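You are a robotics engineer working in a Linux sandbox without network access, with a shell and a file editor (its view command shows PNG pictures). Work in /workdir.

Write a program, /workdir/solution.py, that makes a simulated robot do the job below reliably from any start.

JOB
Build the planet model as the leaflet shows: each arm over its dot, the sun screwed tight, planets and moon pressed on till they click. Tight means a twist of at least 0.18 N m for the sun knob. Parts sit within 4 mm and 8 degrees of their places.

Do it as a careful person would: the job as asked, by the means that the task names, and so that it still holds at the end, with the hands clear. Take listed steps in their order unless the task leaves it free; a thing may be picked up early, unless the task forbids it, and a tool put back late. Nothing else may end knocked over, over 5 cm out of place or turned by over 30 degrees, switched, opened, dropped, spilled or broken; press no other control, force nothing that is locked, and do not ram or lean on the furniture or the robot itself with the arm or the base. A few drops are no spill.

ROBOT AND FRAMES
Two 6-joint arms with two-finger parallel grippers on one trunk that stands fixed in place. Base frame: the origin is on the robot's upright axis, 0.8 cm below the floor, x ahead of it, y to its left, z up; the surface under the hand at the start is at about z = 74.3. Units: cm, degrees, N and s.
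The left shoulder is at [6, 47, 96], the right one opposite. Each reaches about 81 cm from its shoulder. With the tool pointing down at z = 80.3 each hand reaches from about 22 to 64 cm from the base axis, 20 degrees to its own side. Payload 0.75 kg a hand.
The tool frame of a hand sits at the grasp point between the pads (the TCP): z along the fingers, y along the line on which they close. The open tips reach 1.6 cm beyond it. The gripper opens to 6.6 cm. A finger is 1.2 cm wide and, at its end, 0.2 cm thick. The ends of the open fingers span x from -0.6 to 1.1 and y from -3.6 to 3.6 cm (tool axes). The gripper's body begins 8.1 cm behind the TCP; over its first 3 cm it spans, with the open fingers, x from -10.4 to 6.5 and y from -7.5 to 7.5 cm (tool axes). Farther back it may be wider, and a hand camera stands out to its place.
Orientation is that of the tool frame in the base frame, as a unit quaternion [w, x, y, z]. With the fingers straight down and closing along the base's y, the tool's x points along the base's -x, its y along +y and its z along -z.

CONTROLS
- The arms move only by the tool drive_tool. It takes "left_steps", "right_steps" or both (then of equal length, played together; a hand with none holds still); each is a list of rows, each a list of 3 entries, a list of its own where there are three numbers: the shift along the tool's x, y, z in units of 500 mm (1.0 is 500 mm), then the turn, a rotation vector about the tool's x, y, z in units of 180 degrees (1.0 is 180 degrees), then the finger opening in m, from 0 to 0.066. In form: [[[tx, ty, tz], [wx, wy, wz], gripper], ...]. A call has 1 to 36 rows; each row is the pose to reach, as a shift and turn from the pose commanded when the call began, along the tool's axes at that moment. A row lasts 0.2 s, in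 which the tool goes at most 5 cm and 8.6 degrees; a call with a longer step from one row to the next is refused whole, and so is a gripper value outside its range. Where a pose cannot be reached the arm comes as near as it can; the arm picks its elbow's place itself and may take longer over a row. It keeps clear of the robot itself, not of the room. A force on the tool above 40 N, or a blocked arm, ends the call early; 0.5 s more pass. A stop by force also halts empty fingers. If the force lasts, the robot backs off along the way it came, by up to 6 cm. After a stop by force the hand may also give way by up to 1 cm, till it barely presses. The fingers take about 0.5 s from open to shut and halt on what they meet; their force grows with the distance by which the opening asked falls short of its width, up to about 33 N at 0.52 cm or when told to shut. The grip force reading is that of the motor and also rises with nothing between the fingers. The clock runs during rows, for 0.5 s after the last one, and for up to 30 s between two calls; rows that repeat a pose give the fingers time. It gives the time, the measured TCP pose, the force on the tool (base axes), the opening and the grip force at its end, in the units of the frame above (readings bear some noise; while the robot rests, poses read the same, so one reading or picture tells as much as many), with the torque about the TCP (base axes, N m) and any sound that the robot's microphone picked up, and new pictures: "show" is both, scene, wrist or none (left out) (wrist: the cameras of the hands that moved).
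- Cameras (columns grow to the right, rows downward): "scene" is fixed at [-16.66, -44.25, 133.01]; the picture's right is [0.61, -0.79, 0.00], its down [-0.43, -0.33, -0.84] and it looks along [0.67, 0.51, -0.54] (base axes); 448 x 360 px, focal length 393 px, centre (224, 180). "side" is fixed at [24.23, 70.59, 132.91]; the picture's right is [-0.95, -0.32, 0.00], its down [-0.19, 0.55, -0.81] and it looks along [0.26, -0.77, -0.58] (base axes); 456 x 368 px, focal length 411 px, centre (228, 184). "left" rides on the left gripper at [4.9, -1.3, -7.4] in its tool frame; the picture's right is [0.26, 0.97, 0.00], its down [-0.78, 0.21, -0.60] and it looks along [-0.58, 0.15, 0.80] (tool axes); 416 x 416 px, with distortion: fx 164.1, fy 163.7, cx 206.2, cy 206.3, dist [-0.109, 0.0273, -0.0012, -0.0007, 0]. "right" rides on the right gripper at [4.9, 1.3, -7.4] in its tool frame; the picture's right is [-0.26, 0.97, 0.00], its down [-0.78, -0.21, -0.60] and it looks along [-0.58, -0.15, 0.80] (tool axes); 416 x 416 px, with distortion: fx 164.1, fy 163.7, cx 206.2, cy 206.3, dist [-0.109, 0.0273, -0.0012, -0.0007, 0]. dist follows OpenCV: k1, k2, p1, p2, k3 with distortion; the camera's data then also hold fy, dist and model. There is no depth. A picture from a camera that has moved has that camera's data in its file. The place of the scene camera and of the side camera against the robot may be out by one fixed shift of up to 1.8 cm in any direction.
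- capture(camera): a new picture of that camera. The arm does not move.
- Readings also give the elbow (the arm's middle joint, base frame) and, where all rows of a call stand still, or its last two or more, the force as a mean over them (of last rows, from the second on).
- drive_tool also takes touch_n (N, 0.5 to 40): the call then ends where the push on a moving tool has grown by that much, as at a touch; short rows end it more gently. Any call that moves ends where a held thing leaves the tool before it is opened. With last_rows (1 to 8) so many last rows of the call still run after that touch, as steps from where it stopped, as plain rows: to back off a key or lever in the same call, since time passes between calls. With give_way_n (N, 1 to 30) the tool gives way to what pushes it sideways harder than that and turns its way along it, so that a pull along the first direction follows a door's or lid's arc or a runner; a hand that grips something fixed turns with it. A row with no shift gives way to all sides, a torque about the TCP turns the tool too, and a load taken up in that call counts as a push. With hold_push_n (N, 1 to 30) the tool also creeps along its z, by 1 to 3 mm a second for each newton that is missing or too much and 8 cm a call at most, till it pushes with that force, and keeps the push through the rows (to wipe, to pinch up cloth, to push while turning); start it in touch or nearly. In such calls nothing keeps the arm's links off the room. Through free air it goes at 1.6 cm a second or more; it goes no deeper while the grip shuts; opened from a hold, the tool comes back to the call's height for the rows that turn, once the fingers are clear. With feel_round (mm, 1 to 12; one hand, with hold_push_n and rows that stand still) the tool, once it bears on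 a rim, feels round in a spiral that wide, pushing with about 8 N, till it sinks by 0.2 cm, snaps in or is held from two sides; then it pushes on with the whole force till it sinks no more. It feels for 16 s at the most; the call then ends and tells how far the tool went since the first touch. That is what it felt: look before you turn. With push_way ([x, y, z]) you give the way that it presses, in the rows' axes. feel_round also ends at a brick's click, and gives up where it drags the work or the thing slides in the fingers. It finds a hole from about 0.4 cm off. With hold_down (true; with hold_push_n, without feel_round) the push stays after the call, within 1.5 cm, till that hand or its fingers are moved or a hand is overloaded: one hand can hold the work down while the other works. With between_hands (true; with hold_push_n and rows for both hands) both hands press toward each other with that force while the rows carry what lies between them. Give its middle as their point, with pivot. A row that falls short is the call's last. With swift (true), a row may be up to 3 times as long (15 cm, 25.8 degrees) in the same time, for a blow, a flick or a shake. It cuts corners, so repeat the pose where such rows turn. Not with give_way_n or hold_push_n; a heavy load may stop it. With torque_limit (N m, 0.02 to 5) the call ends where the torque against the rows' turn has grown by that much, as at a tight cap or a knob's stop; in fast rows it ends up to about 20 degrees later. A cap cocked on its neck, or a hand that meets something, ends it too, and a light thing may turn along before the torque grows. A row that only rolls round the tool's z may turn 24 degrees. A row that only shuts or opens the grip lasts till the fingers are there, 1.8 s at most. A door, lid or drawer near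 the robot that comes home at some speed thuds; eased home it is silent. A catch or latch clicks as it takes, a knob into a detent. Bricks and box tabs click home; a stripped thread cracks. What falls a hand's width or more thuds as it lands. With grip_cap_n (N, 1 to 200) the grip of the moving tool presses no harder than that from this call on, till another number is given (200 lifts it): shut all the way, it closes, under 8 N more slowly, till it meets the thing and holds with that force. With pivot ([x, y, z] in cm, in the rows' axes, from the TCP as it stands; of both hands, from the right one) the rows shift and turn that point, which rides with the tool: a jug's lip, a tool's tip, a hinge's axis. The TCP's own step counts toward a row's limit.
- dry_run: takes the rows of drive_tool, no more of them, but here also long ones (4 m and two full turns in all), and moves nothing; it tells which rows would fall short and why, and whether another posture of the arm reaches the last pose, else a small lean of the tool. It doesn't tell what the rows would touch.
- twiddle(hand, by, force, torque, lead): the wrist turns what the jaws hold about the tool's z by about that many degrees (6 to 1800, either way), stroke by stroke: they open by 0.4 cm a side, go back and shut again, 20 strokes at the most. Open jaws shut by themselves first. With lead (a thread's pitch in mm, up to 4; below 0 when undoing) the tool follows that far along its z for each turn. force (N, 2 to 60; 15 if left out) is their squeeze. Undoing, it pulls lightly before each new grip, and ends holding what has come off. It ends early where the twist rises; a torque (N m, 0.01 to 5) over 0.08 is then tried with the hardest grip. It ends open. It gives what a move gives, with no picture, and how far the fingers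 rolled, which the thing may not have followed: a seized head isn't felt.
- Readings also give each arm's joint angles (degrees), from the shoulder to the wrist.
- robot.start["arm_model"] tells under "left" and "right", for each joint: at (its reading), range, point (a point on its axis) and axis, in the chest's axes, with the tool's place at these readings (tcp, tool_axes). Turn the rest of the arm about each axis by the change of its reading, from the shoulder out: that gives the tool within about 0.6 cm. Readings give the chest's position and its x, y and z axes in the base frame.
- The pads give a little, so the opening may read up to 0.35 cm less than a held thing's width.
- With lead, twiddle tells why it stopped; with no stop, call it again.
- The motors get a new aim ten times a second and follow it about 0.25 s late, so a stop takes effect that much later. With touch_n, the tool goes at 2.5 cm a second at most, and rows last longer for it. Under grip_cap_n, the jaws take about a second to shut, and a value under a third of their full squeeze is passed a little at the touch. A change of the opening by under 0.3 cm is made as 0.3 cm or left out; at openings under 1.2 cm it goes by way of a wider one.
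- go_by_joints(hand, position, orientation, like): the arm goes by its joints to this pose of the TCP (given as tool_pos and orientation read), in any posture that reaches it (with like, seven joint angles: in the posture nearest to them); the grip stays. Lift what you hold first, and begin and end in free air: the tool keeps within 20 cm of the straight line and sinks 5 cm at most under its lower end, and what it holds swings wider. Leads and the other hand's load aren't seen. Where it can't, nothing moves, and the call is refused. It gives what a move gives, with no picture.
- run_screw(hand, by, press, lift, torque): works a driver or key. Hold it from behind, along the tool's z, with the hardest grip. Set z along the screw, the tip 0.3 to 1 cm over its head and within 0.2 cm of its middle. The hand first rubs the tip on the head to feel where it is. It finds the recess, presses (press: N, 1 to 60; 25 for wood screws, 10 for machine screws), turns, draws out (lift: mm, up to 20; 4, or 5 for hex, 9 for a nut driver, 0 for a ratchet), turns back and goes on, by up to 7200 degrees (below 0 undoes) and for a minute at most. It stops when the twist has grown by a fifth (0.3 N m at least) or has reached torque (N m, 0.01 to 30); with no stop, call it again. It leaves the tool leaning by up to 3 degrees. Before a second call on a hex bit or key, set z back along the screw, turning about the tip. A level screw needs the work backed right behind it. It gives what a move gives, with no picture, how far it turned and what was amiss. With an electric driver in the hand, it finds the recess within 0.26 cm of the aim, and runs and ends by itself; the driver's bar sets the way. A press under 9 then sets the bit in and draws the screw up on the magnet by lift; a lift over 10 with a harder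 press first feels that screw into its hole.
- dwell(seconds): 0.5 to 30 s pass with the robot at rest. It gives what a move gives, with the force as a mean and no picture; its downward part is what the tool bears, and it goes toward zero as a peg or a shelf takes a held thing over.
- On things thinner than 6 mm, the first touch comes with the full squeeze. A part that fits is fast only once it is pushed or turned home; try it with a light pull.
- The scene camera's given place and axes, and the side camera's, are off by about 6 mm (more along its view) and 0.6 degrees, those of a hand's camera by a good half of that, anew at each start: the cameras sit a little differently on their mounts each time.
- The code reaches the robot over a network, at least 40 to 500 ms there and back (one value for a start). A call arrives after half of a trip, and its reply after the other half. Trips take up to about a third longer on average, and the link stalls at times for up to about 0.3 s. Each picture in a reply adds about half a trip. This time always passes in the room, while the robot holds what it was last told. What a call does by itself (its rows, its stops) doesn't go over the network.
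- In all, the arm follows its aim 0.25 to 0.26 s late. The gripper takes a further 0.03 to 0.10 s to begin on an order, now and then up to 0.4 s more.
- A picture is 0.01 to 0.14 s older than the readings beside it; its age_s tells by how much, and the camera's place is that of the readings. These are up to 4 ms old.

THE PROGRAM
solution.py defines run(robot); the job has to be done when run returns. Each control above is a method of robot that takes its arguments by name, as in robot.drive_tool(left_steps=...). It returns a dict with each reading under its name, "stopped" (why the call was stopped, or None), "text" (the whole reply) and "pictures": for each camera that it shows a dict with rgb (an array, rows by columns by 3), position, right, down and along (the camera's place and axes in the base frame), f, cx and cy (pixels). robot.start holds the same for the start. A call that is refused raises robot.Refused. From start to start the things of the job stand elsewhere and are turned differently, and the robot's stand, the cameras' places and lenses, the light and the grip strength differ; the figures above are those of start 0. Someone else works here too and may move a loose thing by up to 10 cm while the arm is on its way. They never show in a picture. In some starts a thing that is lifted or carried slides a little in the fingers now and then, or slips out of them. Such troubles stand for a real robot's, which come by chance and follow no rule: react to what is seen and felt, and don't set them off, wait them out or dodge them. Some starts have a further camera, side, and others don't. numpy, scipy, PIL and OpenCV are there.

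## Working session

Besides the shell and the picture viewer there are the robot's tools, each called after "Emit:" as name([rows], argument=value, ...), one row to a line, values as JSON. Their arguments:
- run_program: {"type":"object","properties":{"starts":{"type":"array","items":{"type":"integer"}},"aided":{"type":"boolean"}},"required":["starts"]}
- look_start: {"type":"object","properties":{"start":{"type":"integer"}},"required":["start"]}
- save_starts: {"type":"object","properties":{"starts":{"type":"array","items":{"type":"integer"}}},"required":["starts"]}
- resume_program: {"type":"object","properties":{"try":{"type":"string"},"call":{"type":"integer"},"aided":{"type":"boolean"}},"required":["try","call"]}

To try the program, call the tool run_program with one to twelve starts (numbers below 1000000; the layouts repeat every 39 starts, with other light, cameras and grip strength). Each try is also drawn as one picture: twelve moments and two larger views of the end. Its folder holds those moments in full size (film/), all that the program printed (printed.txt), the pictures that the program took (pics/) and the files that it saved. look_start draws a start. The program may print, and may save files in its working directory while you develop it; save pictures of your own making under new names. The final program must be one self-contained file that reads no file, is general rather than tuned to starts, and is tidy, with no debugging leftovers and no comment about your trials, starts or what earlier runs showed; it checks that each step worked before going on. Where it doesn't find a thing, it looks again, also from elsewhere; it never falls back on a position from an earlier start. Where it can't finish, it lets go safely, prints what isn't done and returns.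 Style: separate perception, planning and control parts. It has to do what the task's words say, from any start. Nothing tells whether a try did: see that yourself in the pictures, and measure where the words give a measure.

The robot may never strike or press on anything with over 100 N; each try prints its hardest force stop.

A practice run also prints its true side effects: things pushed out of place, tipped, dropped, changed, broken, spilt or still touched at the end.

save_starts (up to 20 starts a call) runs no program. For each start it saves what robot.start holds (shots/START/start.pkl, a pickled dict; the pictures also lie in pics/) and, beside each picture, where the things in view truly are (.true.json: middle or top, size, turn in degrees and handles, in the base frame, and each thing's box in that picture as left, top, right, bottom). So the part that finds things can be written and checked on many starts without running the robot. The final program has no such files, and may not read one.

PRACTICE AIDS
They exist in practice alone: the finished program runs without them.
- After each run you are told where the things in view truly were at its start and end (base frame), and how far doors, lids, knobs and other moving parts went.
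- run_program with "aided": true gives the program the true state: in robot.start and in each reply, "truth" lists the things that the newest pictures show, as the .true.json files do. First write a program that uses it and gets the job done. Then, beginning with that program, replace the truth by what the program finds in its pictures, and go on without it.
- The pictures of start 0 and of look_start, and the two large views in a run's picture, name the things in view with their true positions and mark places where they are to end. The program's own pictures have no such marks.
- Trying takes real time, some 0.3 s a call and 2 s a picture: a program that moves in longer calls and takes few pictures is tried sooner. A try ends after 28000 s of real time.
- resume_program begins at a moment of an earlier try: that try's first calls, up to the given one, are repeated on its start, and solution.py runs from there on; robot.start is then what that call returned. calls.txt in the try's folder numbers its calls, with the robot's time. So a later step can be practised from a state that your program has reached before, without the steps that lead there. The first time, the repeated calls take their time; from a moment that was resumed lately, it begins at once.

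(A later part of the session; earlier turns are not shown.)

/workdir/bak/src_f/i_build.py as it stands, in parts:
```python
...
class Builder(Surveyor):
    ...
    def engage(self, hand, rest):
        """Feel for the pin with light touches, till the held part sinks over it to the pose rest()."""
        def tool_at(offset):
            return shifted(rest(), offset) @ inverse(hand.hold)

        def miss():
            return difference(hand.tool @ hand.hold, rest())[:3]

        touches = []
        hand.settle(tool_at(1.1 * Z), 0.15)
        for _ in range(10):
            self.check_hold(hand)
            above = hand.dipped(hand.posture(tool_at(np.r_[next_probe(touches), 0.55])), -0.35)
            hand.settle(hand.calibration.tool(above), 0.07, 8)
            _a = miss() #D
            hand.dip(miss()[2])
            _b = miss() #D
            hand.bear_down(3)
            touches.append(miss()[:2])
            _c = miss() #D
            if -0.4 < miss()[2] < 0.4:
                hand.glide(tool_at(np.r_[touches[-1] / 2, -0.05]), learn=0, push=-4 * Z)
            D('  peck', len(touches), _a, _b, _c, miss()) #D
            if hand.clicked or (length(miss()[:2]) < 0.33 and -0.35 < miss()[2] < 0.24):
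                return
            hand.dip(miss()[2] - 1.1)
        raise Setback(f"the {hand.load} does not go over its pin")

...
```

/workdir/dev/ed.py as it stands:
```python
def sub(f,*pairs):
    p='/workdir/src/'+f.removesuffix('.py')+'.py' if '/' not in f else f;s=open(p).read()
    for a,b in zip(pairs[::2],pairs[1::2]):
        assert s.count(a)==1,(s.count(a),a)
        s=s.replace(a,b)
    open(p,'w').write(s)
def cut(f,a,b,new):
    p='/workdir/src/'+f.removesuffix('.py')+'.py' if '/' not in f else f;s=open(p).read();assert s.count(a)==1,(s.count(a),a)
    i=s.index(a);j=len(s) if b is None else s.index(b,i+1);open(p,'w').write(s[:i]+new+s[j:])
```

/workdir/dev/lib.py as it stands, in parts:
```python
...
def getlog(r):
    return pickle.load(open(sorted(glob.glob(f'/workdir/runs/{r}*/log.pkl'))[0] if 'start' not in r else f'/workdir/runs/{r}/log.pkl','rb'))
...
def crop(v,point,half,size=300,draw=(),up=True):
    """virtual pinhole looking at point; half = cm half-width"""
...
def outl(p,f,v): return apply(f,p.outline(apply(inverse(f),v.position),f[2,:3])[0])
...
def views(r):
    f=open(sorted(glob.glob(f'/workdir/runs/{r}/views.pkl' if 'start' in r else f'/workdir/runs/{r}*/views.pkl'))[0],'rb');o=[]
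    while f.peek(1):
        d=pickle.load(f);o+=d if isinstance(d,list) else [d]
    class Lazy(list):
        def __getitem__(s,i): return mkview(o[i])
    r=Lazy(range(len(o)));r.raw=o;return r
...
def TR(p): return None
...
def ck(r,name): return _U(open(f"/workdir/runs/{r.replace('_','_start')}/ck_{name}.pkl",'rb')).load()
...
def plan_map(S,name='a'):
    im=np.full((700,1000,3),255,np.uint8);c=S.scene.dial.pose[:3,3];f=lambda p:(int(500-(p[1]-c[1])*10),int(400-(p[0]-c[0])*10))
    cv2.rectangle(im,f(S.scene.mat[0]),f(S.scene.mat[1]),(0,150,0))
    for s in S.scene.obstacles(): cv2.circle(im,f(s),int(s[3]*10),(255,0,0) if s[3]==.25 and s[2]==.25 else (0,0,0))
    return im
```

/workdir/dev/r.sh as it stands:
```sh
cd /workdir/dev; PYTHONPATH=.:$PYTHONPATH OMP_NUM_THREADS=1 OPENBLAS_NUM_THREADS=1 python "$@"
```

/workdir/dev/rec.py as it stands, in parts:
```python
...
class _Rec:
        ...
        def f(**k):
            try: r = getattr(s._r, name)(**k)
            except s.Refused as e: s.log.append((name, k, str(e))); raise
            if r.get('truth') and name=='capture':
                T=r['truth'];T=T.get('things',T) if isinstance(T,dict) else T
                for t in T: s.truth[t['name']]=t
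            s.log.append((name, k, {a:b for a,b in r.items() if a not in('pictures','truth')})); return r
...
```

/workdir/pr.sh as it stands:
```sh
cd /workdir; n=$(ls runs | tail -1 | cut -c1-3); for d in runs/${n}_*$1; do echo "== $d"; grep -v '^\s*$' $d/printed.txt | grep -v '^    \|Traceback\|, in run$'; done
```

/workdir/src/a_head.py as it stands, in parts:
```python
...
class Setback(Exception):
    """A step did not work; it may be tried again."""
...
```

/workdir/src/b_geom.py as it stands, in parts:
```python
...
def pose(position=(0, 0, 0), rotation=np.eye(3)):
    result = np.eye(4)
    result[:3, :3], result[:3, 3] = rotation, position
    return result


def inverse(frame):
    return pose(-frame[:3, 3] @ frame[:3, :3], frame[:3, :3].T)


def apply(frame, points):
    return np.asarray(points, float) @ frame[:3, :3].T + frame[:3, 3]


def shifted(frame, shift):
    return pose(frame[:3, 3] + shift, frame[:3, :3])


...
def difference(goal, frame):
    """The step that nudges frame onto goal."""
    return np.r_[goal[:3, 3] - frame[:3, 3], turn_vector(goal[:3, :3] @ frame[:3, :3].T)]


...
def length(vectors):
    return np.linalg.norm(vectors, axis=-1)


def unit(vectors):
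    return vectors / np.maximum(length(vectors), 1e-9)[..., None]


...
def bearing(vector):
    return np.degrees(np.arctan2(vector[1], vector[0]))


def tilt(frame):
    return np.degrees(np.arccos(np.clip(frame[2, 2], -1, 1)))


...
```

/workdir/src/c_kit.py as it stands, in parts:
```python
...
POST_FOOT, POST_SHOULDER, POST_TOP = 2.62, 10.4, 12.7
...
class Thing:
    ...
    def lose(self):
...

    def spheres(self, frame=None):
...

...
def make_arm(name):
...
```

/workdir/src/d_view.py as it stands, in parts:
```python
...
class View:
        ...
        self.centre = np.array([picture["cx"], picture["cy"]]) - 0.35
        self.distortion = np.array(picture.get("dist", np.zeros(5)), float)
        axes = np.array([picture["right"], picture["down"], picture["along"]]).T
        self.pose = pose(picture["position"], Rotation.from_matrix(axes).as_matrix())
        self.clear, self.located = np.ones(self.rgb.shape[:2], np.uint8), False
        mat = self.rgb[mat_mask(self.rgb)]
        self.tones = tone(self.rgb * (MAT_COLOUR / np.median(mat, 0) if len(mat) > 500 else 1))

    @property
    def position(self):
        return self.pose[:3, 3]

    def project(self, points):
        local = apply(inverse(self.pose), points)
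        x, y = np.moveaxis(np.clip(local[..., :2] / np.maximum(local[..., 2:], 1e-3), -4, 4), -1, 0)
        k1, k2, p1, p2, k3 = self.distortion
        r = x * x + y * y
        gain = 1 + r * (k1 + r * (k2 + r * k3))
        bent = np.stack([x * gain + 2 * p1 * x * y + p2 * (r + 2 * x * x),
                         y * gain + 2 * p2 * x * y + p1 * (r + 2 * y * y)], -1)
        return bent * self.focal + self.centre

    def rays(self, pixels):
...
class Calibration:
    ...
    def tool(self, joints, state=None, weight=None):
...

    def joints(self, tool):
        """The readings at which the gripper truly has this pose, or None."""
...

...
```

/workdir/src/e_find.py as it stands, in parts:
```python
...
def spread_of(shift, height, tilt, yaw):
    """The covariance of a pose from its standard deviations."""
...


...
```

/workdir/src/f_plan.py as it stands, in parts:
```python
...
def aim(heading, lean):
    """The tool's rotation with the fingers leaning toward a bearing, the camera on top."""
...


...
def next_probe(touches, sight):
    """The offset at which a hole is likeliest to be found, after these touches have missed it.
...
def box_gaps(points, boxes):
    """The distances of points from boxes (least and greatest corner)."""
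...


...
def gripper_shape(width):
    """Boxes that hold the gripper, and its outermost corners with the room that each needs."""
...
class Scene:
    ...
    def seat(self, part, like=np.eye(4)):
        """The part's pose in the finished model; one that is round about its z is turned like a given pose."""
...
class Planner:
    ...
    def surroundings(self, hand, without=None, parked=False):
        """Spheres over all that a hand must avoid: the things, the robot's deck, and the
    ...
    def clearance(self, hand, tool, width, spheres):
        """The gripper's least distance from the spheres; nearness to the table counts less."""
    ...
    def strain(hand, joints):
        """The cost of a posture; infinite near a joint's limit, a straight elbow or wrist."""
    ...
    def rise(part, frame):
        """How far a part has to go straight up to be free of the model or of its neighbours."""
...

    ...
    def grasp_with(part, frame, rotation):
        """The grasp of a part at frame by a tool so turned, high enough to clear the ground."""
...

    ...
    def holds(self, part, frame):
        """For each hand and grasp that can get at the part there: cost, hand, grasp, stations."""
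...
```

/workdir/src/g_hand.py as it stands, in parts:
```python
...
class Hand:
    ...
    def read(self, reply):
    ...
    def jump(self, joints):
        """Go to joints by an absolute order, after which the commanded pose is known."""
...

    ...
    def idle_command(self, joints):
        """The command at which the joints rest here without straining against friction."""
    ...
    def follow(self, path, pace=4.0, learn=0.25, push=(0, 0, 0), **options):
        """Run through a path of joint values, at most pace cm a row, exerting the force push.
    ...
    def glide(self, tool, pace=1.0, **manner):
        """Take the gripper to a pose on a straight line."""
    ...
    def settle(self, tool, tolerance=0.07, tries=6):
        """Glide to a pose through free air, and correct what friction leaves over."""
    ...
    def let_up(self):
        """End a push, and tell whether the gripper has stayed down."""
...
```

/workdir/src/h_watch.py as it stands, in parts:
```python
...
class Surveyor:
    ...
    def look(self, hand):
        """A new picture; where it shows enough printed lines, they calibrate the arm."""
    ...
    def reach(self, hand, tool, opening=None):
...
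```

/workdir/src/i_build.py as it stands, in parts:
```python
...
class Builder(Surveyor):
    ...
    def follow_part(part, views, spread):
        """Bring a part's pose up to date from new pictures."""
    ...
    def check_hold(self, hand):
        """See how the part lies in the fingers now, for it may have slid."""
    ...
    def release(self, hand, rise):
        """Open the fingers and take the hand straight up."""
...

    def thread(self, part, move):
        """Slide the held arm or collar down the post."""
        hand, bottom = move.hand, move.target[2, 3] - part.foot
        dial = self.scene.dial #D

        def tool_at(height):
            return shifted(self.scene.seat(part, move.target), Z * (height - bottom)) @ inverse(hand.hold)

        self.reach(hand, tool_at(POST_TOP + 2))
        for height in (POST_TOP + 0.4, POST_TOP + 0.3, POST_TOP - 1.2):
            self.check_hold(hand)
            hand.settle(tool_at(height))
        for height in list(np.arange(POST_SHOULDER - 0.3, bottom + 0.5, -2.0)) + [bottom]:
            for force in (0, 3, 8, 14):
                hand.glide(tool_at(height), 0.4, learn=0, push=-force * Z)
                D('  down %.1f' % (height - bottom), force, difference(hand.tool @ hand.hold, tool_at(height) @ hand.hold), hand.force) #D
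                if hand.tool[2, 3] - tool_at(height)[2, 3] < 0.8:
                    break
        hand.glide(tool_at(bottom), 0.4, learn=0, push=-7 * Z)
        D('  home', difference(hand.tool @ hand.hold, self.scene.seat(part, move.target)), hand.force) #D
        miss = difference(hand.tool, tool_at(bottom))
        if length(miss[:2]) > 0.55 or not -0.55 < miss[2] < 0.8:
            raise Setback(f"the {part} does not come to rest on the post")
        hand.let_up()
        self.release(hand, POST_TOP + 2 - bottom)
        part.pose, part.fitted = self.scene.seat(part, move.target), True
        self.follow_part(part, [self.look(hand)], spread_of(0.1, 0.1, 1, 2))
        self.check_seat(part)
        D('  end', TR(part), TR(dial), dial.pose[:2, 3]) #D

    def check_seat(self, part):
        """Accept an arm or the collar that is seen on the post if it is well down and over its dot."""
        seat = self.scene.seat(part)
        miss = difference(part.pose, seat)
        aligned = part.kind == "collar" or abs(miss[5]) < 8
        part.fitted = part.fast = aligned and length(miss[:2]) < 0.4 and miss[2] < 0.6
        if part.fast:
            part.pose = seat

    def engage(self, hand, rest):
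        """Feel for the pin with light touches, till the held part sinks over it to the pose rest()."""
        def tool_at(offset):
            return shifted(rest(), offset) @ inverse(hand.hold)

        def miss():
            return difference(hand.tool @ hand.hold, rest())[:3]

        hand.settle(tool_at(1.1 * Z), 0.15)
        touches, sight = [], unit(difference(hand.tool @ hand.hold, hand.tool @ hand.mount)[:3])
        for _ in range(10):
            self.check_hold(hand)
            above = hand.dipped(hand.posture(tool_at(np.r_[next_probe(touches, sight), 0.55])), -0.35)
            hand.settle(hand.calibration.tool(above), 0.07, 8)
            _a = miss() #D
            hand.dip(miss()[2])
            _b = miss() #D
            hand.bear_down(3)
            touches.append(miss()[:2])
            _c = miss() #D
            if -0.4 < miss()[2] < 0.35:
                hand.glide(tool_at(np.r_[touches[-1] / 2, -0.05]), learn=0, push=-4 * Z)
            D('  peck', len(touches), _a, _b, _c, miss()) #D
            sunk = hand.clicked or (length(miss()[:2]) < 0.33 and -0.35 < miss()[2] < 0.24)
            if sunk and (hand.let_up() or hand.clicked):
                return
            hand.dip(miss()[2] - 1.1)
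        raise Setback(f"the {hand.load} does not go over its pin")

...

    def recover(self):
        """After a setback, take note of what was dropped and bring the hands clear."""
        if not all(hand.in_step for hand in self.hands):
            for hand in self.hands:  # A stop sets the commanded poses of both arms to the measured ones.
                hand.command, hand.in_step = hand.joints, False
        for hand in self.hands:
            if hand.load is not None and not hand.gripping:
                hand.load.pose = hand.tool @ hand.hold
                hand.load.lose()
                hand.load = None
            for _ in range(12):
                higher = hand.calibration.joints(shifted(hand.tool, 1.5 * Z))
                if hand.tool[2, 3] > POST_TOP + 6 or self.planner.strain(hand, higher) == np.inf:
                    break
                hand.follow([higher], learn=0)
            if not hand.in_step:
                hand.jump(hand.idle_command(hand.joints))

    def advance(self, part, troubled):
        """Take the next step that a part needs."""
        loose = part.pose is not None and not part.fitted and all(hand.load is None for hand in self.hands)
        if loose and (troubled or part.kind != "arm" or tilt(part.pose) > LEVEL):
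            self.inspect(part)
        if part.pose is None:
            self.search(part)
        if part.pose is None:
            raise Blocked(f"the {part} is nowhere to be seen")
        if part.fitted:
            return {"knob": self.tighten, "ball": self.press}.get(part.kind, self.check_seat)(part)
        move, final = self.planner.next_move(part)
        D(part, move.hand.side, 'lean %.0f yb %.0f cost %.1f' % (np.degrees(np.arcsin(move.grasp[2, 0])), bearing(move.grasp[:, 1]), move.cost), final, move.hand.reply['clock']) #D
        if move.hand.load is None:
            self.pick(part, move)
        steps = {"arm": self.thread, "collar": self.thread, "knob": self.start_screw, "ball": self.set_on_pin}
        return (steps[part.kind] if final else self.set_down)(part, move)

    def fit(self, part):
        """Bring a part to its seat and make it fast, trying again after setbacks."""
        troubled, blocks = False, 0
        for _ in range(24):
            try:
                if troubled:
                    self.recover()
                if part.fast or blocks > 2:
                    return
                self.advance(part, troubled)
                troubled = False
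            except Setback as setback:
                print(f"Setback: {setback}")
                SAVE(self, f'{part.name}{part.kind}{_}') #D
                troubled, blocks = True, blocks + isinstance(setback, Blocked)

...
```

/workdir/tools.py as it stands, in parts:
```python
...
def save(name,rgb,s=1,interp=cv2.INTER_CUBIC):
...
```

```bash
cd /workdir; sh pr.sh 63 | grep -v '^  \(let up\|opened\|at\) ' | sed -n '1,75p' | cut -c1-170
```

```text
== runs/048_start63
checkpoint saturnarm call 48
saturn arm left lean 40 yb -120 cost 3.4 True 47.7
  fit 22 True [ 0.03  0.03  0.01 -0.24  0.14 -0.16]
  fit 23 True [ 0.    0.01  0.01 -0.01 -0.01  0.  ]
  fit 24 True [ 0.    0.    0.02  0.35 -0.01 -0.03]
  closed 2.52 [ 0.05  0.03 -0.01  0.12  0.02  0.14]
  hold 25 True [ 0.07 -0.02 -0.01  0.46  0.28 -0.52] 2.52 ([28.9, 26.3, 85.6], -83.0, 1, [80.5, 90.7])
  hold 26 True [ 0.02 -0.   -0.   -0.07  0.16  0.06] 2.52 ([53.7, 4.4, 94.0], 7.0, 0, [89.0, 99.0])
  hold 27 True [-0.    0.    0.   -0.    0.12 -0.03] 2.52 ([53.8, 4.2, 92.8], 6.0, 1, [87.7, 97.8])
  hold 28 True [-0.    0.   -0.   -0.07  0.02 -0.02] 2.52 ([53.9, 4.2, 92.7], 6.0, 1, [87.6, 97.8])
  down 7.5 0 [-0.05  0.03  0.05 -0.18  0.09  0.15] [-2.1  4.3  3.2]
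  down 5.5 0 [-0.04  0.02  0.09 -0.38  0.22  0.06] [-2.4  2.6  2.7]
  down 3.5 0 [-0.02  0.04  0.03  0.01  0.26  0.15] [-4.7  7.3  3.4]
  down 1.5 0 [-0.02  0.03  0.03  0.17  0.21  0.03] [-2.3  2.9  4. ]
  down 0.0 0 [-0.04  0.04  0.04  0.05  0.31 -0.05] [-4.1  3.8  4.1]
  home [ 0.    0.05  0.04  0.02 -0.09  0.32] [ 0.9  0.3 12. ]
  fit 29 True [-0.02  0.    0.   -0.11  0.69 -0.08]
  end ([54.1, 4.2, 82.1], 6.0, 2, [76.9, 87.4]) ([48.6, 3.6, 81.0], -174.0, 0, [74.7, 87.4]) [-2.39  2.62]
checkpoint jupiterarm call 86
jupiter arm right lean 35 yb -120 cost 1.8 False 93.0
  fit 30 True [-0.    0.01  0.01  0.33  0.54  0.01]
  fit 31 True [-0.    0.    0.01 -0.28 -0.01  0.06]
  fit 32 True [ 0.   -0.    0.03 -0.24  0.01  0.06]
  closed 2.51 [-0.04 -0.01 -0.06 -0.15  0.1   0.2 ]
  hold 33 True [ 0.03 -0.01 -0.02 -0.92 -0.34  0.07] 2.51 ([32.2, -23.7, 84.7], 121.0, 5, [79.9, 89.5])
  hold 34 True [-0.02  0.   -0.   -0.13  0.33  0.06] 2.51 ([40.3, -0.2, 85.6], 115.0, 1, [81.2, 90.1])
  hold 35 True [-0.   -0.01  0.01 -0.07  0.15 -0.04] 2.51 ([40.5, -0.1, 81.2], 115.0, 1, [76.7, 85.6])
  put ([40.3, 0.3, 80.4], 115.0, 4, [75.7, 85.1])
jupiter arm left lean 22 yb 60 cost 4.7 True 179.6
  fit 37 True [-0.08  0.07 -0.01 -1.52 -0.31 -0.4 ]
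  fit 38 True [ 0.01  0.    0.01 -0.57 -0.24  0.08]
  fit 39 True [ 0.    0.    0.02 -0.36 -0.04  0.08]
  closed 2.51 [ 0.1  -0.02 -0.02 -0.22 -0.02  0.22]
  hold 40 True [ 0.06  0.   -0.01 -0.17  0.21  0.96] 2.51 ([40.4, 0.3, 86.3], 115.0, 4, [81.6, 91.0])
  hold 41 True [ 0.01  0.   -0.01  0.13 -0.13  0.33] 2.51 ([43.8, 3.1, 93.5], -174.0, 1, [89.0, 98.0])
  hold 42 True [ 0.01  0.01 -0.    0.2  -0.15 -0.31] 2.51 ([43.9, 3.2, 92.2], -175.0, 1, [87.7, 96.6])
  hold 43 True [ 0.    0.   -0.    0.22 -0.14  0.02] 2.51 ([43.9, 3.2, 92.2], -175.0, 1, [87.7, 96.6])
  down 6.2 0 [ 0.05 -0.04 -0.04 -0.22  0.04  0.07] [ 0.5 -0.9  3.3]
  down 4.2 0 [ 0.03 -0.04 -0.07 -0.12  0.05 -0.06] [ 1.  -0.1  3.6]
  down 2.2 0 [ 0.07  0.   -0.03  0.02 -0.26 -0.22] [-2.4  2.1  2.2]
  down 0.0 0 [ 0.05 -0.02 -0.01  0.07 -0.11 -0.31] [-5.   6.   3.4]
  home [ 0.07  0.   -0.06  0.21 -0.   -0.15] [-3.3  2.6 11.5]
  fit 44 True [ 0.04 -0.    0.1  -0.06  0.16 -0.64]
  end ([43.9, 3.2, 82.8], -175.0, 2, [78.3, 87.4]) ([48.6, 3.6, 81.0], -174.0, 0, [74.7, 87.4]) [-2.4   2.62]
checkpoint marsarm call 153
mars arm left lean 30 yb -120 cost 2.1 True 270.6
  fit 45 True [ 0.03  0.01  0.    0.02  0.15 -0.27]
  fit 46 True [-0.    0.    0.01  0.21 -0.02  0.02]
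  fit 47 True [ 0.01  0.    0.02  0.43  0.   -0.06]
  closed 2.51 [-0.11  0.05  0.02  0.07  0.13 -0.71]
  hold 48 True [ 0.03 -0.05 -0.01  0.15  0.3   0.5 ] 2.51 ([34.4, 28.2, 84.3], -83.0, 0, [80.6, 88.0])
  hold 49 True [ 0.02  0.02 -0.02  0.64  0.09 -0.24] 2.51 ([50.3, 0.5, 92.9], -54.0, 1, [89.1, 96.7])
  hold 50 True [ 0.01 -0.   -0.02  0.3   0.29 -0.08] 2.51 ([50.7, 0.6, 91.8], -54.0, 2, [88.0, 95.6])
  hold 51 True [-0.01  0.   -0.01  0.07  0.31  0.01] 2.51 ([50.7, 0.7, 91.5], -54.0, 2, [87.7, 95.4])
  down 4.9 0 [-0.02  0.03  0.04 -0.15  0.18  0.11] [ 1.6 -2.2  3.6]
  down 2.9 0 [ 0.    0.03  0.28 -0.36 -0.16  0.11] [ 2.4 -1.3  4.7]
  down 0.9 0 [ 0.05  0.05  0.23 -0.22 -0.26  0.51] [ 2.3 -1.3  3.2]
  down 0.0 0 [ 0.01  0.02  0.24  0.03 -0.15  0.04] [-8.6  7.3  3.8]
  home [ 0.02  0.05 -0.04 -0.04 -0.12  0.15] [ 6.3 -4.6 10.5]
  fit 52 True [-0.02  0.    0.02 -0.24  0.34  0.62]
  end ([50.8, 0.6, 83.6], -53.0, 0, [79.9, 87.3]) ([48.5, 3.6, 81.0], -174.0, 0, [74.7, 87.4]) [-2.4   2.64]
checkpoint eartharm call 192
earth arm right lean -35 yb 60 cost 10.3 True 216.2
  fit 53 True [ 0.01  0.04 -0.    0.14 -0.24  0.09]
  fit 54 True [ 0.   -0.   -0.    0.11 -0.13 -0.07]
  fit 55 True [-0.01 -0.   -0.01  0.06 -0.02  0.02]
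  closed 2.52 [ 0.08  0.11 -0.07  0.43 -0.08  0.21]
  hold 56 True [-0.    0.   -0.    0.12 -0.18  0.18] 2.52 ([40.7, -20.2, 83.7], -83.0, 1, [80.5, 86.8])
  hold 57 True [ 0.   -0.   -0.01 -0.17  0.06 -0.27] 2.52 ([46.1, 7.1, 92.6], 125.0, 1, [89.5, 95.7])
  hold 58 True [ 0.    0.   -0.   -0.11  0.08 -0.22] 2.52 ([46.0, 7.2, 90.7], 126.0, 1, [87.6, 93.8])
  hold 59 True [-0.    0.   -0.   -0.12  0.02  0.14] 2.52 ([45.9, 7.2, 90.9], 126.0, 1, [87.8, 94.0])
  down 3.6 0 [ 0.22  0.09  1.16  0.91 -0.24  0.02] [ 9.   4.6 11.1]
  down 3.6 3 [ 0.23  0.09  1.15  1.05 -0.4  -0.44] [ 8.6  4.1 15.1]
  down 3.6 8 [ 0.22  0.09  1.16  0.87 -0.43 -0.17] [-1.9 -4.  17.4]
```

```bash
cd /workdir; sh pr.sh 63 | grep -v '^  \(let up\|opened\|at\|fit\) \|down ... [38] ' | sed -n '58,112p' | cut -c1-150
```

```text
  down 1.6 14 [ 0.53  0.45  3.06  2.43 -1.5  -0.57] [-2.1 -5.2 31.3]
  down 0.0 0 [ 0.81  0.7   4.6   3.47 -2.32 -0.65] [-15.5 -17.5  24.1]
  down 0.0 14 [-0.15 -0.09 -0.76 -0.44  0.46  0.03] [ 2.3  3.1 15.4]
  home [-0.17 -0.1  -0.75 -0.42  0.37 -0.17] [14.  13.6 -0.6]
Setback: the earth arm does not come to rest on the post
checkpoint eartharm0 call 235
earth arm right lean -35 yb 60 cost 1.3 False 400.7
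  !! None stopped in row 5 (right hand): the force on the tool passed its limit at 40 N (the readings are from after the stop); the commanded pose is 
Setback: stopped in row 5 (right hand): the force on the tool passed its limit at 40 N (the readings are from after the stop); the commanded pose is n
checkpoint eartharm1 call 248
earth arm right lean -35 yb 60 cost 1.2 False 407.8
  !! thud None
  hold 60 True [-0.03  0.02 -0.03 -1.05  0.35  0.6 ] 2.55 ([32.8, 16.4, 84.0], 81.0, 13, [79.8, 88.2])
  hold 61 True [ 0.03 -0.03  0.02  0.06 -0.11 -0.01] 2.55 ([32.5, 17.7, 82.8], 81.0, 14, [78.5, 87.2])
  !! None stopped in row 13 (right hand): the force on the tool passed its limit at 40 N (the readings are from after the stop); the commanded pose is
Setback: stopped in row 13 (right hand): the force on the tool passed its limit at 40 N (the readings are from after the stop); the commanded pose is 
checkpoint eartharm2 call 269
earth arm right lean -36 yb 60 cost 1.4 False 438.4
  hold 62 True [ 0.04  0.01  0.01 -0.44 -0.07  0.45] 2.55 ([37.4, -16.4, 84.1], 146.0, 11, [80.0, 88.2])
  hold 63 True [ 0.02  0.05  0.07  0.08 -0.   -0.11] 2.54 ([37.1, -16.2, 79.8], 146.0, 8, [75.9, 83.6])
  put ([36.3, -15.2, 77.8], 146.0, 20, [73.0, 82.6])
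earth arm right lean 30 yb -120 cost 1.9 True 460.2
Setback: the earth arm is not where it was
checkpoint eartharm4 call 300
  found earth arm [-13.24 -18.16   2.67] [-13.54 -17.64   0.67] tilt 20 ([36.8, -14.9, 77.8], 137.0, 20, [73.0, 82.6]) [67, 68, 69, 70]
  inspect earth arm (array([-0.01,  0.01, -0.34,  0.31,  0.17, -0.03]), np.float64(2.3244445128121782), np.float64(19.16619272782459)) [71, 72, 73, 74
earth arm right lean 30 yb -120 cost 1.4 False 528.7
  closed 2.52 [-0.01  0.03 -0.1   0.12  0.13 -0.49]
  hold 78 True [ 0.04 -0.01 -0.06 -0.04  0.09  0.63] 2.52 ([36.6, -14.9, 83.7], 137.0, 19, [78.9, 88.5])
  hold 79 True [ 0.01  0.01 -0.02  0.11  0.1   0.02] 2.52 ([44.8, -20.7, 82.5], 142.0, 1, [79.4, 85.6])
  hold 80 True [-0.02 -0.01  0.01  1.03  0.38 -0.04] 2.54 ([44.8, -20.6, 78.5], 142.0, 3, [75.2, 81.8])
  put ([45.6, -19.8, 78.4], 141.0, 17, [74.6, 82.1])
earth arm right lean 30 yb -120 cost 1.9 True 561.5
  closed 2.52 [ 0.15  0.05  0.22  0.29 -0.2   0.18]
  hold 85 True [-0.01  0.    0.02 -0.4  -0.03  0.22] 2.52 ([45.7, -19.8, 84.3], 141.0, 16, [80.6, 88.0])
  hold 86 True [ 0.01 -0.   -0.01 -0.92  0.38  0.38] 2.52 ([39.7, 6.7, 91.8], 104.0, 1, [88.7, 94.9])
  hold 87 True [ 0.   -0.   -0.01 -0.13  0.01  0.07] 2.52 ([40.1, 6.7, 91.1], 103.0, 2, [87.9, 94.3])
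  hold 88 True [ 0.   -0.   -0.   -0.15  0.04  0.03] 2.52 ([40.1, 6.7, 90.9], 103.0, 2, [87.7, 94.1])
  down 3.6 0 [ 0.01 -0.07 -0.25  0.12  0.11 -0.33] [2.9 1.3 3.8]
  down 1.6 0 [ 0.02 -0.05 -0.12 -0.05 -0.11  0.12] [1.7 3.1 3.6]
  down 0.0 0 [ 0.01 -0.04 -0.12 -0.   -0.15 -0.02] [ 0.6 -1.7  2.8]
  home [-0.43 -0.49 -1.45 -1.39  0.96  0.33] [2.8 3.1 3.6]
Setback: the earth arm does not come to rest on the post
checkpoint eartharm6 call 396
earth arm right lean 32 yb -121 cost 0.8 False 610.7
  hold 89 True [-0.01 -0.01  0.01  0.4  -0.3  -0.39] 2.52 ([44.1, -19.6, 82.8], 122.0, 2, [79.6, 86.0])
  hold 90 True [-0.    0.    0.02  0.24  0.22  0.03] 2.52 ([43.8, -19.6, 78.6], 123.0, 1, [75.5, 81.8])
  put ([44.6, -19.7, 77.4], 111.0, 27, [73.3, 81.6])
earth arm right lean 30 yb -120 cost 1.9 True 625.3
  closed 2.54 [ 0.4   0.1   0.63  0.49 -0.62 -0.48]
  hold 95 True [-0.02  0.09  0.04 -1.09  1.34  1.45] 2.54 ([44.9, -19.9, 83.1], 111.0, 22, [79.0, 87.3])
  hold 96 True [-0.    0.02  0.03  0.25  0.84  0.41] 2.54 ([39.5, 6.5, 91.4], 105.0, 4, [87.9, 94.8])
  hold 97 True [-0.02 -0.    0.03 -0.19  0.11 -0.1 ] 2.54 ([39.7, 6.4, 90.7], 103.0, 4, [87.3, 94.1])
  hold 98 True [-0.   -0.    0.02 -0.3  -0.06 -0.  ] 2.54 ([39.7, 6.4, 90.7], 103.0, 4, [87.3, 94.1])
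  down 3.6 0 [-0.02  0.02 -0.33  0.03 -0.1  -0.09] [-1.  -0.4  4. ]
```

```bash
cd /workdir; cat > /tmp/b.py <<'E'
from lib import *
S=ck('048_63','eartharm0');h=S.hands[1];print(S.scene.dial.pose[:3,3],h.hold[:3,3])
L=getlog('048_start63')
for i in range(214,250):
    n,k,r=L[i]
    if n=='drive_tool' and 'right_steps' in k:
        h.read(r);print(i,len(k['right_steps']),(h.tool@h.hold)[:3,3],h.force,h.width,r.get('heard') or '')
VV=views('048_start63');ims=[]
for i in (59,60):
    v=VV[i];d=VV.raw[i];p=make_arm('earth');f=v.pose@inverse(d['mount'])@d['hold']
    ims.append(v.rgb.astype(np.uint8))
    if i==59: ims.append(crop(v,f[:3,3]-Z,3,416,[outl(p,f,v),apply(d['poses']['star dial'],np.array([[0,0,z] for z in np.arange(7,12.8,.3)]))]))
save('a',np.hstack(ims))
E
sh dev/r.sh /tmp/b.py
```

```text
[-2.4   2.68  0.  ] [ 0.44 -0.01  1.25]
214 1 [-2.42  2.55 13.75] [-16.3 -15.9  -1.4] 2.52 
215 1 [-2.42  2.57 13.96] [-3.8 -4.  -4.8] 2.52 
216 1 [-2.37  2.6  13.53] [ 9.2  7.1 -2.6] 2.52 
218 1 [-2.46  2.65 14.12] [-13.3 -11.6  -1.8] 2.52 
219 1 [-2.39  2.73 13.9 ] [5.8 5.1 1.4] 2.52 
220 1 [-2.41  2.7  13.75] [-6.3 -5.7 -1.3] 2.52 
222 2 [-2.34  2.66 12.17] [-2.6 -2.8  1.9] 2.52 
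223 4 [-2.18  2.77 11.91] [ 9.   4.6 11.1] 2.52 
224 3 [-2.17  2.77 11.9 ] [ 8.6  4.1 15.1] 2.52 
225 3 [-2.18  2.77 11.91] [-1.9 -4.  17.4] 2.52 
226 3 [-2.15  2.8  11.85] [ 1.2 -0.4 26.1] 2.54 
227 9 [-1.89  3.1  11.82] [-14.1 -16.6  17.4] 2.52 
228 8 [-1.87  3.11 11.81] [ 5.6  1.  24.7] 2.52 
229 8 [-1.87  3.13 11.81] [ -7.2 -10.3  24.7] 2.52 
230 8 [-1.87  3.13 11.81] [-2.1 -5.2 31.3] 2.52 
231 13 [-1.59  3.38 11.77] [-15.5 -17.5  24.1] 2.52 
232 12 [-1.58  3.39 11.76] [-16.4 -16.6  26.5] 2.52 
233 12 [-1.63  3.46 11.39] [ 1.1 -1.1 30.5] 2.56 
234 11 [-2.56  2.6   6.41] [ 2.3  3.1 15.4] 2.55 
235 2 [-2.57  2.58  6.42] [14.  13.6 -0.6] 2.54 
236 1 [-2.66  2.4   7.2 ] [ 0.8 -0.8 -6.1] 2.54 
237 1 [-2.73  2.26  7.65] [  2.2   2.5 -10. ] 2.55 
238 1 [-2.92  2.02  7.67] [ 10.6  10.3 -12.2] 2.55 
239 1 [-3.11  1.73  7.71] [  8.7   7.3 -11.8] 2.55 
240 1 [-3.38  1.25  7.94] [ -4.6  -5.6 -12.7] 2.55 
241 1 [-3.6   0.78  7.98] [ -2.6  -2.5 -13. ] 2.56 
242 1 [-3.85  0.34  8.  ] [ -3.7  -3.8 -12.4] 2.56 
243 1 [-4.04 -0.07  8.49] [ -8.6  -8.8 -12. ] 2.56 
244 1 [-4.29 -0.61  8.74] [-11.   -9.7 -12.8] 2.55 
245 1 [-4.57 -1.12  8.9 ] [-10.6  -9.4 -13. ] 2.55 
246 1 [-4.64 -1.48  9.61] [-10.   -9.4 -11.4] 2.56 
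247 1 [-4.76 -1.89 10.29] [ -8.   -8.4 -11.5] 2.55 
  !! None stopped in row 5 (right hand): the force on the tool passed its limit at 40 N (the readings are from after the stop); the commanded pose is now the measured one
248 17 [-7.85  1.36 10.05] [-16.5 -16.1  -0.6] 2.55 
```

View /workdir/tmp/a.png

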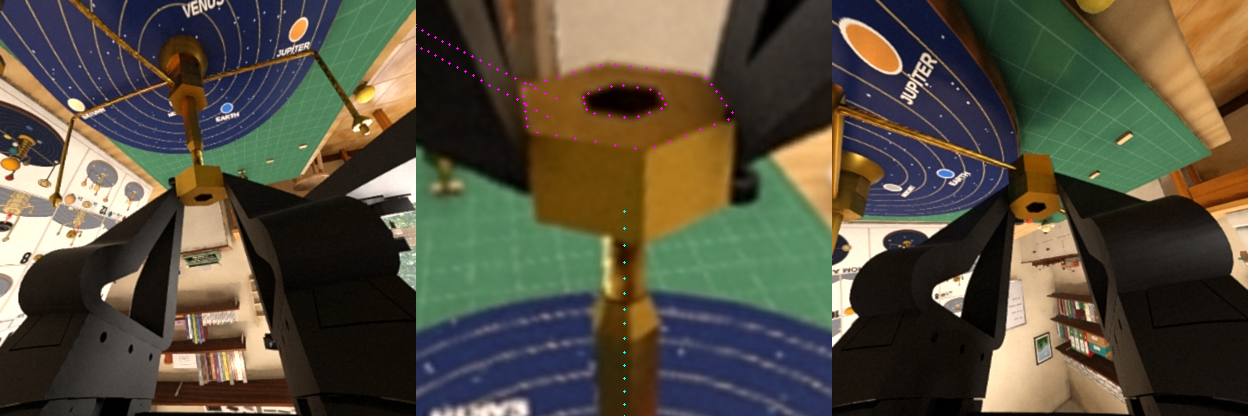

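```bash
cd /workdir; cat > /tmp/b.py <<'E'
import glob,re,numpy as np
np.set_printoptions(precision=2, suppress=True, linewidth=170)
N=0;H=[];neg=0
for f in sorted(glob.glob('/workdir/runs/0[34]*/printed.txt')):
    if '048_start63' in f or '041_start34' in f: continue
    cur=None;rows=[]
    for l in open(f):
        if ' lean ' in l and l[0]!=' ': cur=' '.join(l.split()[:7]);rows=[]
        if l.startswith('  down'):
            v=[np.array(x.split(),float) for x in re.findall(r'\[(.*?)\]',l)];rows.append((float(l.split()[1]),int(l.split()[2]),v[0][:3],v[1]))
        if l.startswith('  home'):
            N+=1;v=np.array(re.findall(r'\[(.*?)\]',l)[0].split(),float);H.append(v[:3]);neg+='lean -' in cur
            if any(r[1] for r in rows) or abs(v[2])>.45: print(f[14:25],cur,[(r[0],r[1],*map(float,r[2])) for r in rows if r[1] or r[2][2]>.8][:5],v[:3])
print(N,neg,np.percentile(np.array(H)[:,2],[0,1,5,50,95,99,100]))
E
python /tmp/b.py | cut -c1-260
```

```text
036_start29 mercury arm right lean -25 yb -60 [(1.0, 0, 0.43, 0.28, 2.37), (1.0, 3, 0.47, 0.28, 2.28), (1.0, 8, 0.43, 0.26, 1.48), (1.0, 14, -0.42, 0.02, -1.28)] [-0.24 -0.1  -0.31]
036_start31 mercury arm right lean 35 yb -90 [(1.0, 0, 0.21, 0.29, 1.17), (1.0, 3, 0.23, 0.29, 1.15), (1.0, 8, 0.22, 0.27, 1.17), (1.0, 14, -0.22, -0.39, -1.49)] [-0.21 -0.36 -0.51]
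039_start67 saturn arm left lean -45 yb -60 [(5.5, 0, 0.32, -0.39, 2.01), (5.5, 3, 0.33, -0.41, 1.93), (5.5, 8, -0.35, 0.17, -1.47)] [-0.06 -0.07 -0.02]
039_start76 mercury arm left lean 30 yb 90 [(0.0, 0, 0.19, -0.09, 0.89), (0.0, 3, 0.13, 0.0, 0.04)] [ 0.12  0.02 -0.02]
041_start50 mars arm left lean 30 yb -120 [] [ 0.04 -0.01  0.54]
041_start50 mercury arm left lean 40 yb 90 [(1.0, 0, 0.33, -0.09, 1.16), (1.0, 3, 0.36, -0.1, 1.11), (1.0, 8, 0.31, -0.07, 0.74), (0.0, 0, 0.41, -0.18, 1.23), (0.0, 3, 0.44, -0.17, 1.19)] [ 0.39 -0.15  1.03]
041_start67 saturn arm left lean -45 yb -60 [(5.5, 0, 0.31, -0.39, 1.96), (5.5, 3, 0.32, -0.39, 1.89), (5.5, 8, 0.31, -0.38, 1.83), (5.5, 14, -1.31, 1.07, -4.14), (1.5, 0, 0.14, -0.17, 1.08)] [-0.12  0.03 -0.06]
048_start44 venus arm left lean -12 yb 60 [(0.0, 0, 0.17, -0.22, 1.89), (0.0, 3, 0.18, -0.24, 1.77), (0.0, 8, -0.02, 0.05, -0.06)] [-0.02  0.04 -0.06]
048_start48 venus arm left lean 22 yb -60 [(2.3, 0, 1.11, -0.42, 2.57), (2.3, 3, -0.26, 1.22, -2.17)] [ 0.24  1.21 -1.28]
048_start85 saturn arm left lean 30 yb 120 [(5.5, 0, 0.45, -0.48, 2.08), (5.5, 3, 0.26, -0.32, 0.66)] [-0.03 -0.06 -0.03]
048_start85 venus arm left lean 30 yb -120 [(0.0, 0, 0.61, -0.62, 2.74), (0.0, 3, 0.62, -0.65, 2.7), (0.0, 8, 0.59, -0.61, 2.47), (0.0, 14, -0.09, 0.03, 0.09)] [-0.09  0.04  0.1 ]
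329 36 [-1.28 -0.29 -0.16 -0.02  0.11  0.2   1.03]
```

```bash
cd /workdir; cat > /tmp/e.py <<'E'
from ed import *
cut('i_build','    def thread(self, part, move):','    def check_seat(','''    def slide_down(self, hand, tool_at, bottom):
        """Lower the held part over the post. Where it catches, it is eased up, shifted a
        little and pushed a little harder."""
        height, catches, caught = POST_TOP + 0.3, [], False
        while height > bottom:
            aside = 1.6 * np.r_[next_probe(catches, hand.sight), 0]
            if height > POST_SHOULDER or caught:
                self.check_hold(hand)
                hand.settle(shifted(tool_at(height), aside), tries=6 if height > POST_TOP else 2)
            height = max(height - 1.4, bottom)
            hand.glide(shifted(tool_at(height), aside), 0.4, learn=0, push=-1.8 * len(catches) * caught * Z)
            D('  down %.1f' % (height - bottom), len(catches), difference(hand.tool @ hand.hold, tool_at(height) @ hand.hold), hand.force) #D
            lag = hand.tool[2, 3] - tool_at(height)[2, 3]
            if caught := lag > 0.7:
                height, catches = height + lag + 0.5, catches + [aside[:2] / 1.6]
            if len(catches) > 8:
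                raise Setback(f"the {hand.load} does not go down the post")

    def thread(self, part, move):
        """Leave the held arm or collar on the post."""
        hand, bottom = move.hand, move.target[2, 3] - part.foot
        dial = self.scene.dial #D

        def tool_at(height):
            return shifted(self.scene.seat(part, move.target), Z * (height - bottom)) @ inverse(hand.hold)

        self.reach(hand, tool_at(POST_TOP + 2))
        self.check_hold(hand)
        hand.settle(tool_at(POST_TOP + 0.4))
        self.slide_down(hand, tool_at, bottom)
        hand.glide(tool_at(bottom), 0.4, learn=0, push=-7 * Z)
        D('  home', difference(hand.tool @ hand.hold, self.scene.seat(part, move.target)), hand.force) #D
        if length(difference(hand.tool, tool_at(bottom))[:2]) > 0.7:
            raise Setback(f"the {part} is beside the post")
        hand.let_up()
        self.release(hand, POST_TOP + 2 - bottom)
        part.pose, part.fitted = self.scene.seat(part, move.target), True
        self.follow_part(part, [self.look(hand)], spread_of(0.1, 0.1, 1, 2))
        self.check_seat(part)
        D('  end', TR(part), TR(dial), dial.pose[:2, 3]) #D

''')
sub('i_build','''        touches, sight = [], unit(difference(hand.tool @ hand.hold, hand.tool @ hand.mount)[:3])
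''','''        touches = []
''','next_probe(touches, sight), 0.55','next_probe(touches, hand.sight), 0.55')
cut('i_build','    def recover(self):','    def advance(','''    def lift_clear(self, hand):
        """Take a hand straight up; a load that does not come along is left where it is."""
        start = hand.tool
        for _ in range(14):
            level, load = hand.tool[2, 3], hand.load
            higher = hand.calibration.joints(shifted(start, Z * (level + 1.5 - start[2, 3])))
            if level > POST_TOP + 6 or self.planner.strain(hand, higher) == np.inf:
                return
            hand.follow([higher], learn=0)
            if load is not None and hand.tool[2, 3] < level + 0.5 and hand.force[2] < -9:
                self.release(hand, 0)
                load.lose()

    def recover(self):
        """After a setback, take note of what was dropped and bring the hands clear."""
        if not all(hand.in_step for hand in self.hands):
            for hand in self.hands:  # A stop sets the commanded poses of both arms to the measured ones.
                hand.command, hand.in_step = hand.joints, False
        for hand in self.hands:
            if hand.load is not None and not hand.gripping:
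                hand.load.pose = hand.tool @ hand.hold
                hand.load.lose()
                hand.load = None
            self.lift_clear(hand)
            if not hand.in_step:
                hand.jump(hand.idle_command(hand.joints))

''')
sub('i_build','''        troubled, blocks = False, 0
''','''        troubled, patience = False, 10
''','if part.fast or blocks > 2:','if part.fast or patience <= 0:','troubled, blocks = True, blocks + isinstance(setback, Blocked)','troubled, patience = True, patience - (3 if isinstance(setback, Blocked) else 1)')
sub('g_hand','''    @property
    def gripping(self):''','''    @property
    def sight(self):
        """The direction in which the camera sees the load."""
        return unit(difference(self.tool @ self.hold, self.tool @ self.mount)[:3])

    @property
    def gripping(self):''')
E
sh dev/r.sh /tmp/e.py; cat > /tmp/b.py <<'E'
from lib import *
T=[]
for k in range(9): T.append(next_probe(T,np.array([.6,0,-.8])))
print(1.6*np.array(T).T)
ims=[]
for r,c,k in (('048_54','marsarm0',2),('048_85','mercuryarm0',5)):
    S=ck(r,c);p=S.scene.parts[k];pl=S.planner;pl.thorough=True
    print(p.pose[:3,3],bearing(p.pose[:,0]),tilt(p.pose))
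    for f in (p.pose,S.scene.seat(p)):
        H=pl.holds(p,f);print(len(H),' '.join('%s%.0f/%.0f'%(h.side[0],np.degrees(np.arcsin(g[2,0])),bearing(g[:,1])) for _,h,g,_ in H)[:500])
    ims.append(cv2.resize(plan_map(S),None,fx=.7,fy=.7,interpolation=cv2.INTER_AREA))
save('a',np.hstack(ims))
E
sh dev/r.sh /tmp/b.py
```

```text
[[ 0.    0.14 -0.19  0.    0.    0.29 -0.24 -0.24  0.19]
 [ 0.    0.    0.   -0.19  0.19  0.    0.14 -0.14 -0.19]]
[-7.19 28.53  0.65] -89.7756262488925 0.17968385596758385
160 l-39/120 l-36/120 l-33/120 l-30/120 l-27/120 l-24/120 l-21/120 l-18/120 l-15/120 l-12/120 l-9/120 l-6/120 l-3/120 l0/120 l3/120 l6/120 l9/120 l12/120 l15/120 l18/120 l21/120 l24/120 l27/120 l-27/-150 l-24/-150 l-21/-150 l-18/-150 l-15/-150 l-12/-150 l-9/-150 l-6/-150 l-3/-150 l0/-150 l3/-150 l6/-150 l9/-150 l12/-150 l-30/-120 l-27/-120 l-24/-120 l-21/-120 l-18/-120 l-15/-120 l-12/-120 l-9/-120 l-6/-120 l-3/-120 l0/-120 l3/-120 l6/-120 l9/-120 l12/-120 l15/-120 l18/-120 l21/-120 l24/-120 l27/-120
0 
[ 11.72 -11.83   0.71] -101.05832064651555 2.5710417790092324
0 
65 l3/120 l6/120 l9/120 l12/120 l15/120 l18/120 l-30/-120 l-27/-120 l-24/-120 l-21/-120 l-18/-120 l-15/-120 l-12/-120 l-9/-120 l-6/-120 l-54/-90 l-51/-90 l-48/-90 l-45/-90 l-42/-90 l-39/-90 l-36/-90 l-33/-90 l-30/-90 l-27/-90 l-24/-90 l-21/-90 l-18/-90 l-15/-90 l-12/-90 l-9/-90 l-6/-90 l-30/-60 l-27/-60 l-24/-60 l-21/-60 l-18/-60 l-15/-60 l-12/-60 l-9/-60 l-6/-60 l3/60 l6/60 l9/60 l12/60 l15/60 l18/60 l3/90 l6/90 l9/90 l12/90 l15/90 l18/90 l21/90 l24/90 l27/90 l30/90 l33/90 l36/90 l39/90 l42/90 l45
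```

View /workdir/tmp/a.png

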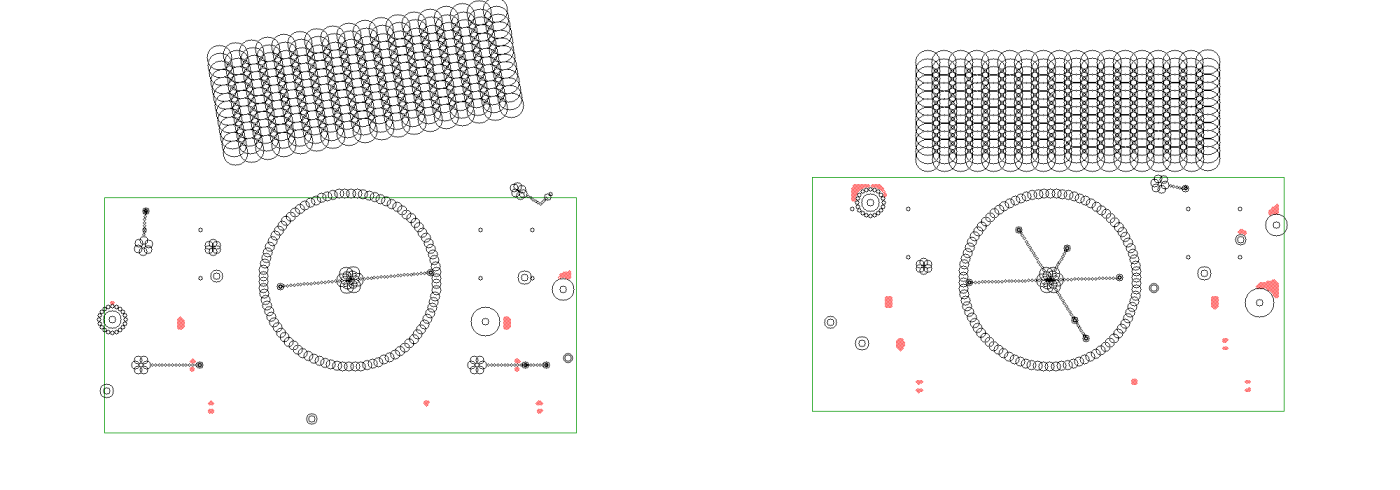

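```bash
cd /workdir; cat > dev/scan.py <<'E'
from lib import *
def scan(S,p,f,n=7):
    pl=S.planner;o=[]
    for h in S.hands:
        sp=np.r_[pl.surroundings(h,p,True),p.spheres(f)[length(p.body[:,:3])>1.3]] if p.kind=='arm' else pl.surroundings(h,p,True)
        for hd,lean in product(range(0,360,30),range(-72,73,4)):
            t=f@pl.grasp_with(p,pose(),aim(hd,lean));rise=pl.rise(p,f);q=h.calibration.joints(t);q2=h.calibration.joints(shifted(t,Z*rise))
            if q is None or q2 is None: continue
            hs=[0,.6,*np.arange(1.5,rise+1,1.5)];r=[pl.clearance(h,shifted(t,Z*z),p.opening,sp) for z in hs]
            if min(r)<-1: continue
            tt=shifted(t,Z*hs[np.argmin(r)]);G=box_gaps(apply(inverse(tt),sp[:,:3]),gripper_shape(round(p.opening,1))[0])-sp[:,3:]
            o.append((min(r),h.side[0],hd,lean,np.round(q).astype(int),round(q2[2]),'%.0f %.0f'%(pl.strain(h,q),pl.strain(h,q2)),sp[G.min(1).argmin()].round(1),'box',G.min(0).argmin()))
    o.sort(key=lambda x:-x[0])
    for x in o[:n]: print('%.2f'%x[0],*x[1:])
E
cat > /tmp/b.py <<'E'
from scan import *
for r,c,k in (('048_54','marsarm0',2),('048_85','mercuryarm0',5)):
    S=ck(r,c);p=S.scene.parts[k];print(r);scan(S,p,S.scene.seat(p) if k==2 else p.pose,12)
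E
sh dev/r.sh /tmp/b.py
```

```text
048_54
0.81 r 180 28 [  44   59   45   -2   50 -178] 35 inf inf [ 4.2 -1.   4.6  0.6] box 14
0.51 r 180 32 [  44   55   53   -3   41 -178] 45 inf inf [-1.9 -6.2 12.4  0.3] box 0
0.19 r 30 -32 [ 39  63  37  19  56 -42] 21 1 inf [-1.9 -6.2 12.4  0.3] box 15
0.12 l 300 -32 [-47  62  38  16  55 -36] 24 1 7 [ 3.3 -2.5  5.9  0.2] box 11
0.10 l 300 -36 [-48  59  46  21  48 -41] 38 0 1 [ 3.3 -2.5  5.9  0.2] box 11
0.08 l 300 -40 [-48  57  52  28  42 -48] 46 0 0 [ 3.3 -2.5  5.9  0.2] box 11
0.06 r 0 -36 [44 55 54 -4 38  3] 47 0 0 [-1.9 -6.2 12.4  0.3] box 0
0.05 l 300 -44 [-49  55  57  36  37 -56] 53 0 0 [ 3.3 -2.5  5.9  0.2] box 11
0.01 l 60 36 [ -36   63   39  -32   57 -124] 29 1 2 [ 3.3 -2.5  5.9  0.2] box 25
0.00 l 300 -48 [-49  54  61  47  33 -67] 58 0 0 [ 2.9 -2.8  5.9  0.2] box 10
-0.03 l 120 32 [-47  60  43  17  53 143] 32 0 1 [ 3.3 -2.5  5.9  0.2] box 22
-0.06 l 120 36 [-48  57  50  22  46 137] 43 0 0 [ 3.3 -2.5  5.9  0.2] box 22
048_85
0.18 r 330 -28 [ 30  72  30  10  57 -27] 29 inf 3 [ 15.3 -11.6  -0.4   1.8] box 14
0.10 r 330 -32 [ 30  67  40  14  48 -31] 40 1 1 [ 11.1 -15.5   3.4   0.3] box 7
0.02 r 330 -36 [ 30  64  48  19  40 -36] 48 0 0 [ 11.1 -15.5   2.7   0.5] box 7
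-0.12 r 330 -40 [ 29  62  54  26  33 -43] 54 0 0 [ 11.1 -15.5   2.7   0.5] box 7
-0.14 r 150 28 [ 30  70  34  10  56 152] 33 inf 2 [ 11.1 -15.5   2.7   0.5] box 18
-0.16 r 150 32 [ 30  66  43  14  47 148] 43 1 0 [ 11.1 -15.5   2.7   0.5] box 18
-0.16 r 150 36 [ 29  63  50  19  40 143] 50 0 0 [ 11.1 -15.5   2.7   0.5] box 18
-0.16 r 330 -44 [ 29  61  59  36  28 -53] 60 0 0 [ 11.1 -15.5   2.7   0.5] box 7
-0.16 r 330 -48 [ 28  60  62  50  24 -67] 64 0 0 [ 11.1 -15.5   2.7   0.5] box 7
-0.17 r 330 -52 [ 28  60  66  67  22 -85] 68 0 0 [ 11.1 -15.5   2.7   0.5] box 7
-0.19 r 150 40 [ 29  62  55  26  33 136] 56 0 0 [ 11.1 -15.5   2.7   0.5] box 19
-0.25 r 150 44 [ 29  60  60  36  28 126] 61 0 0 [ 11.1 -15.5   2.7   0.5] box 19
```

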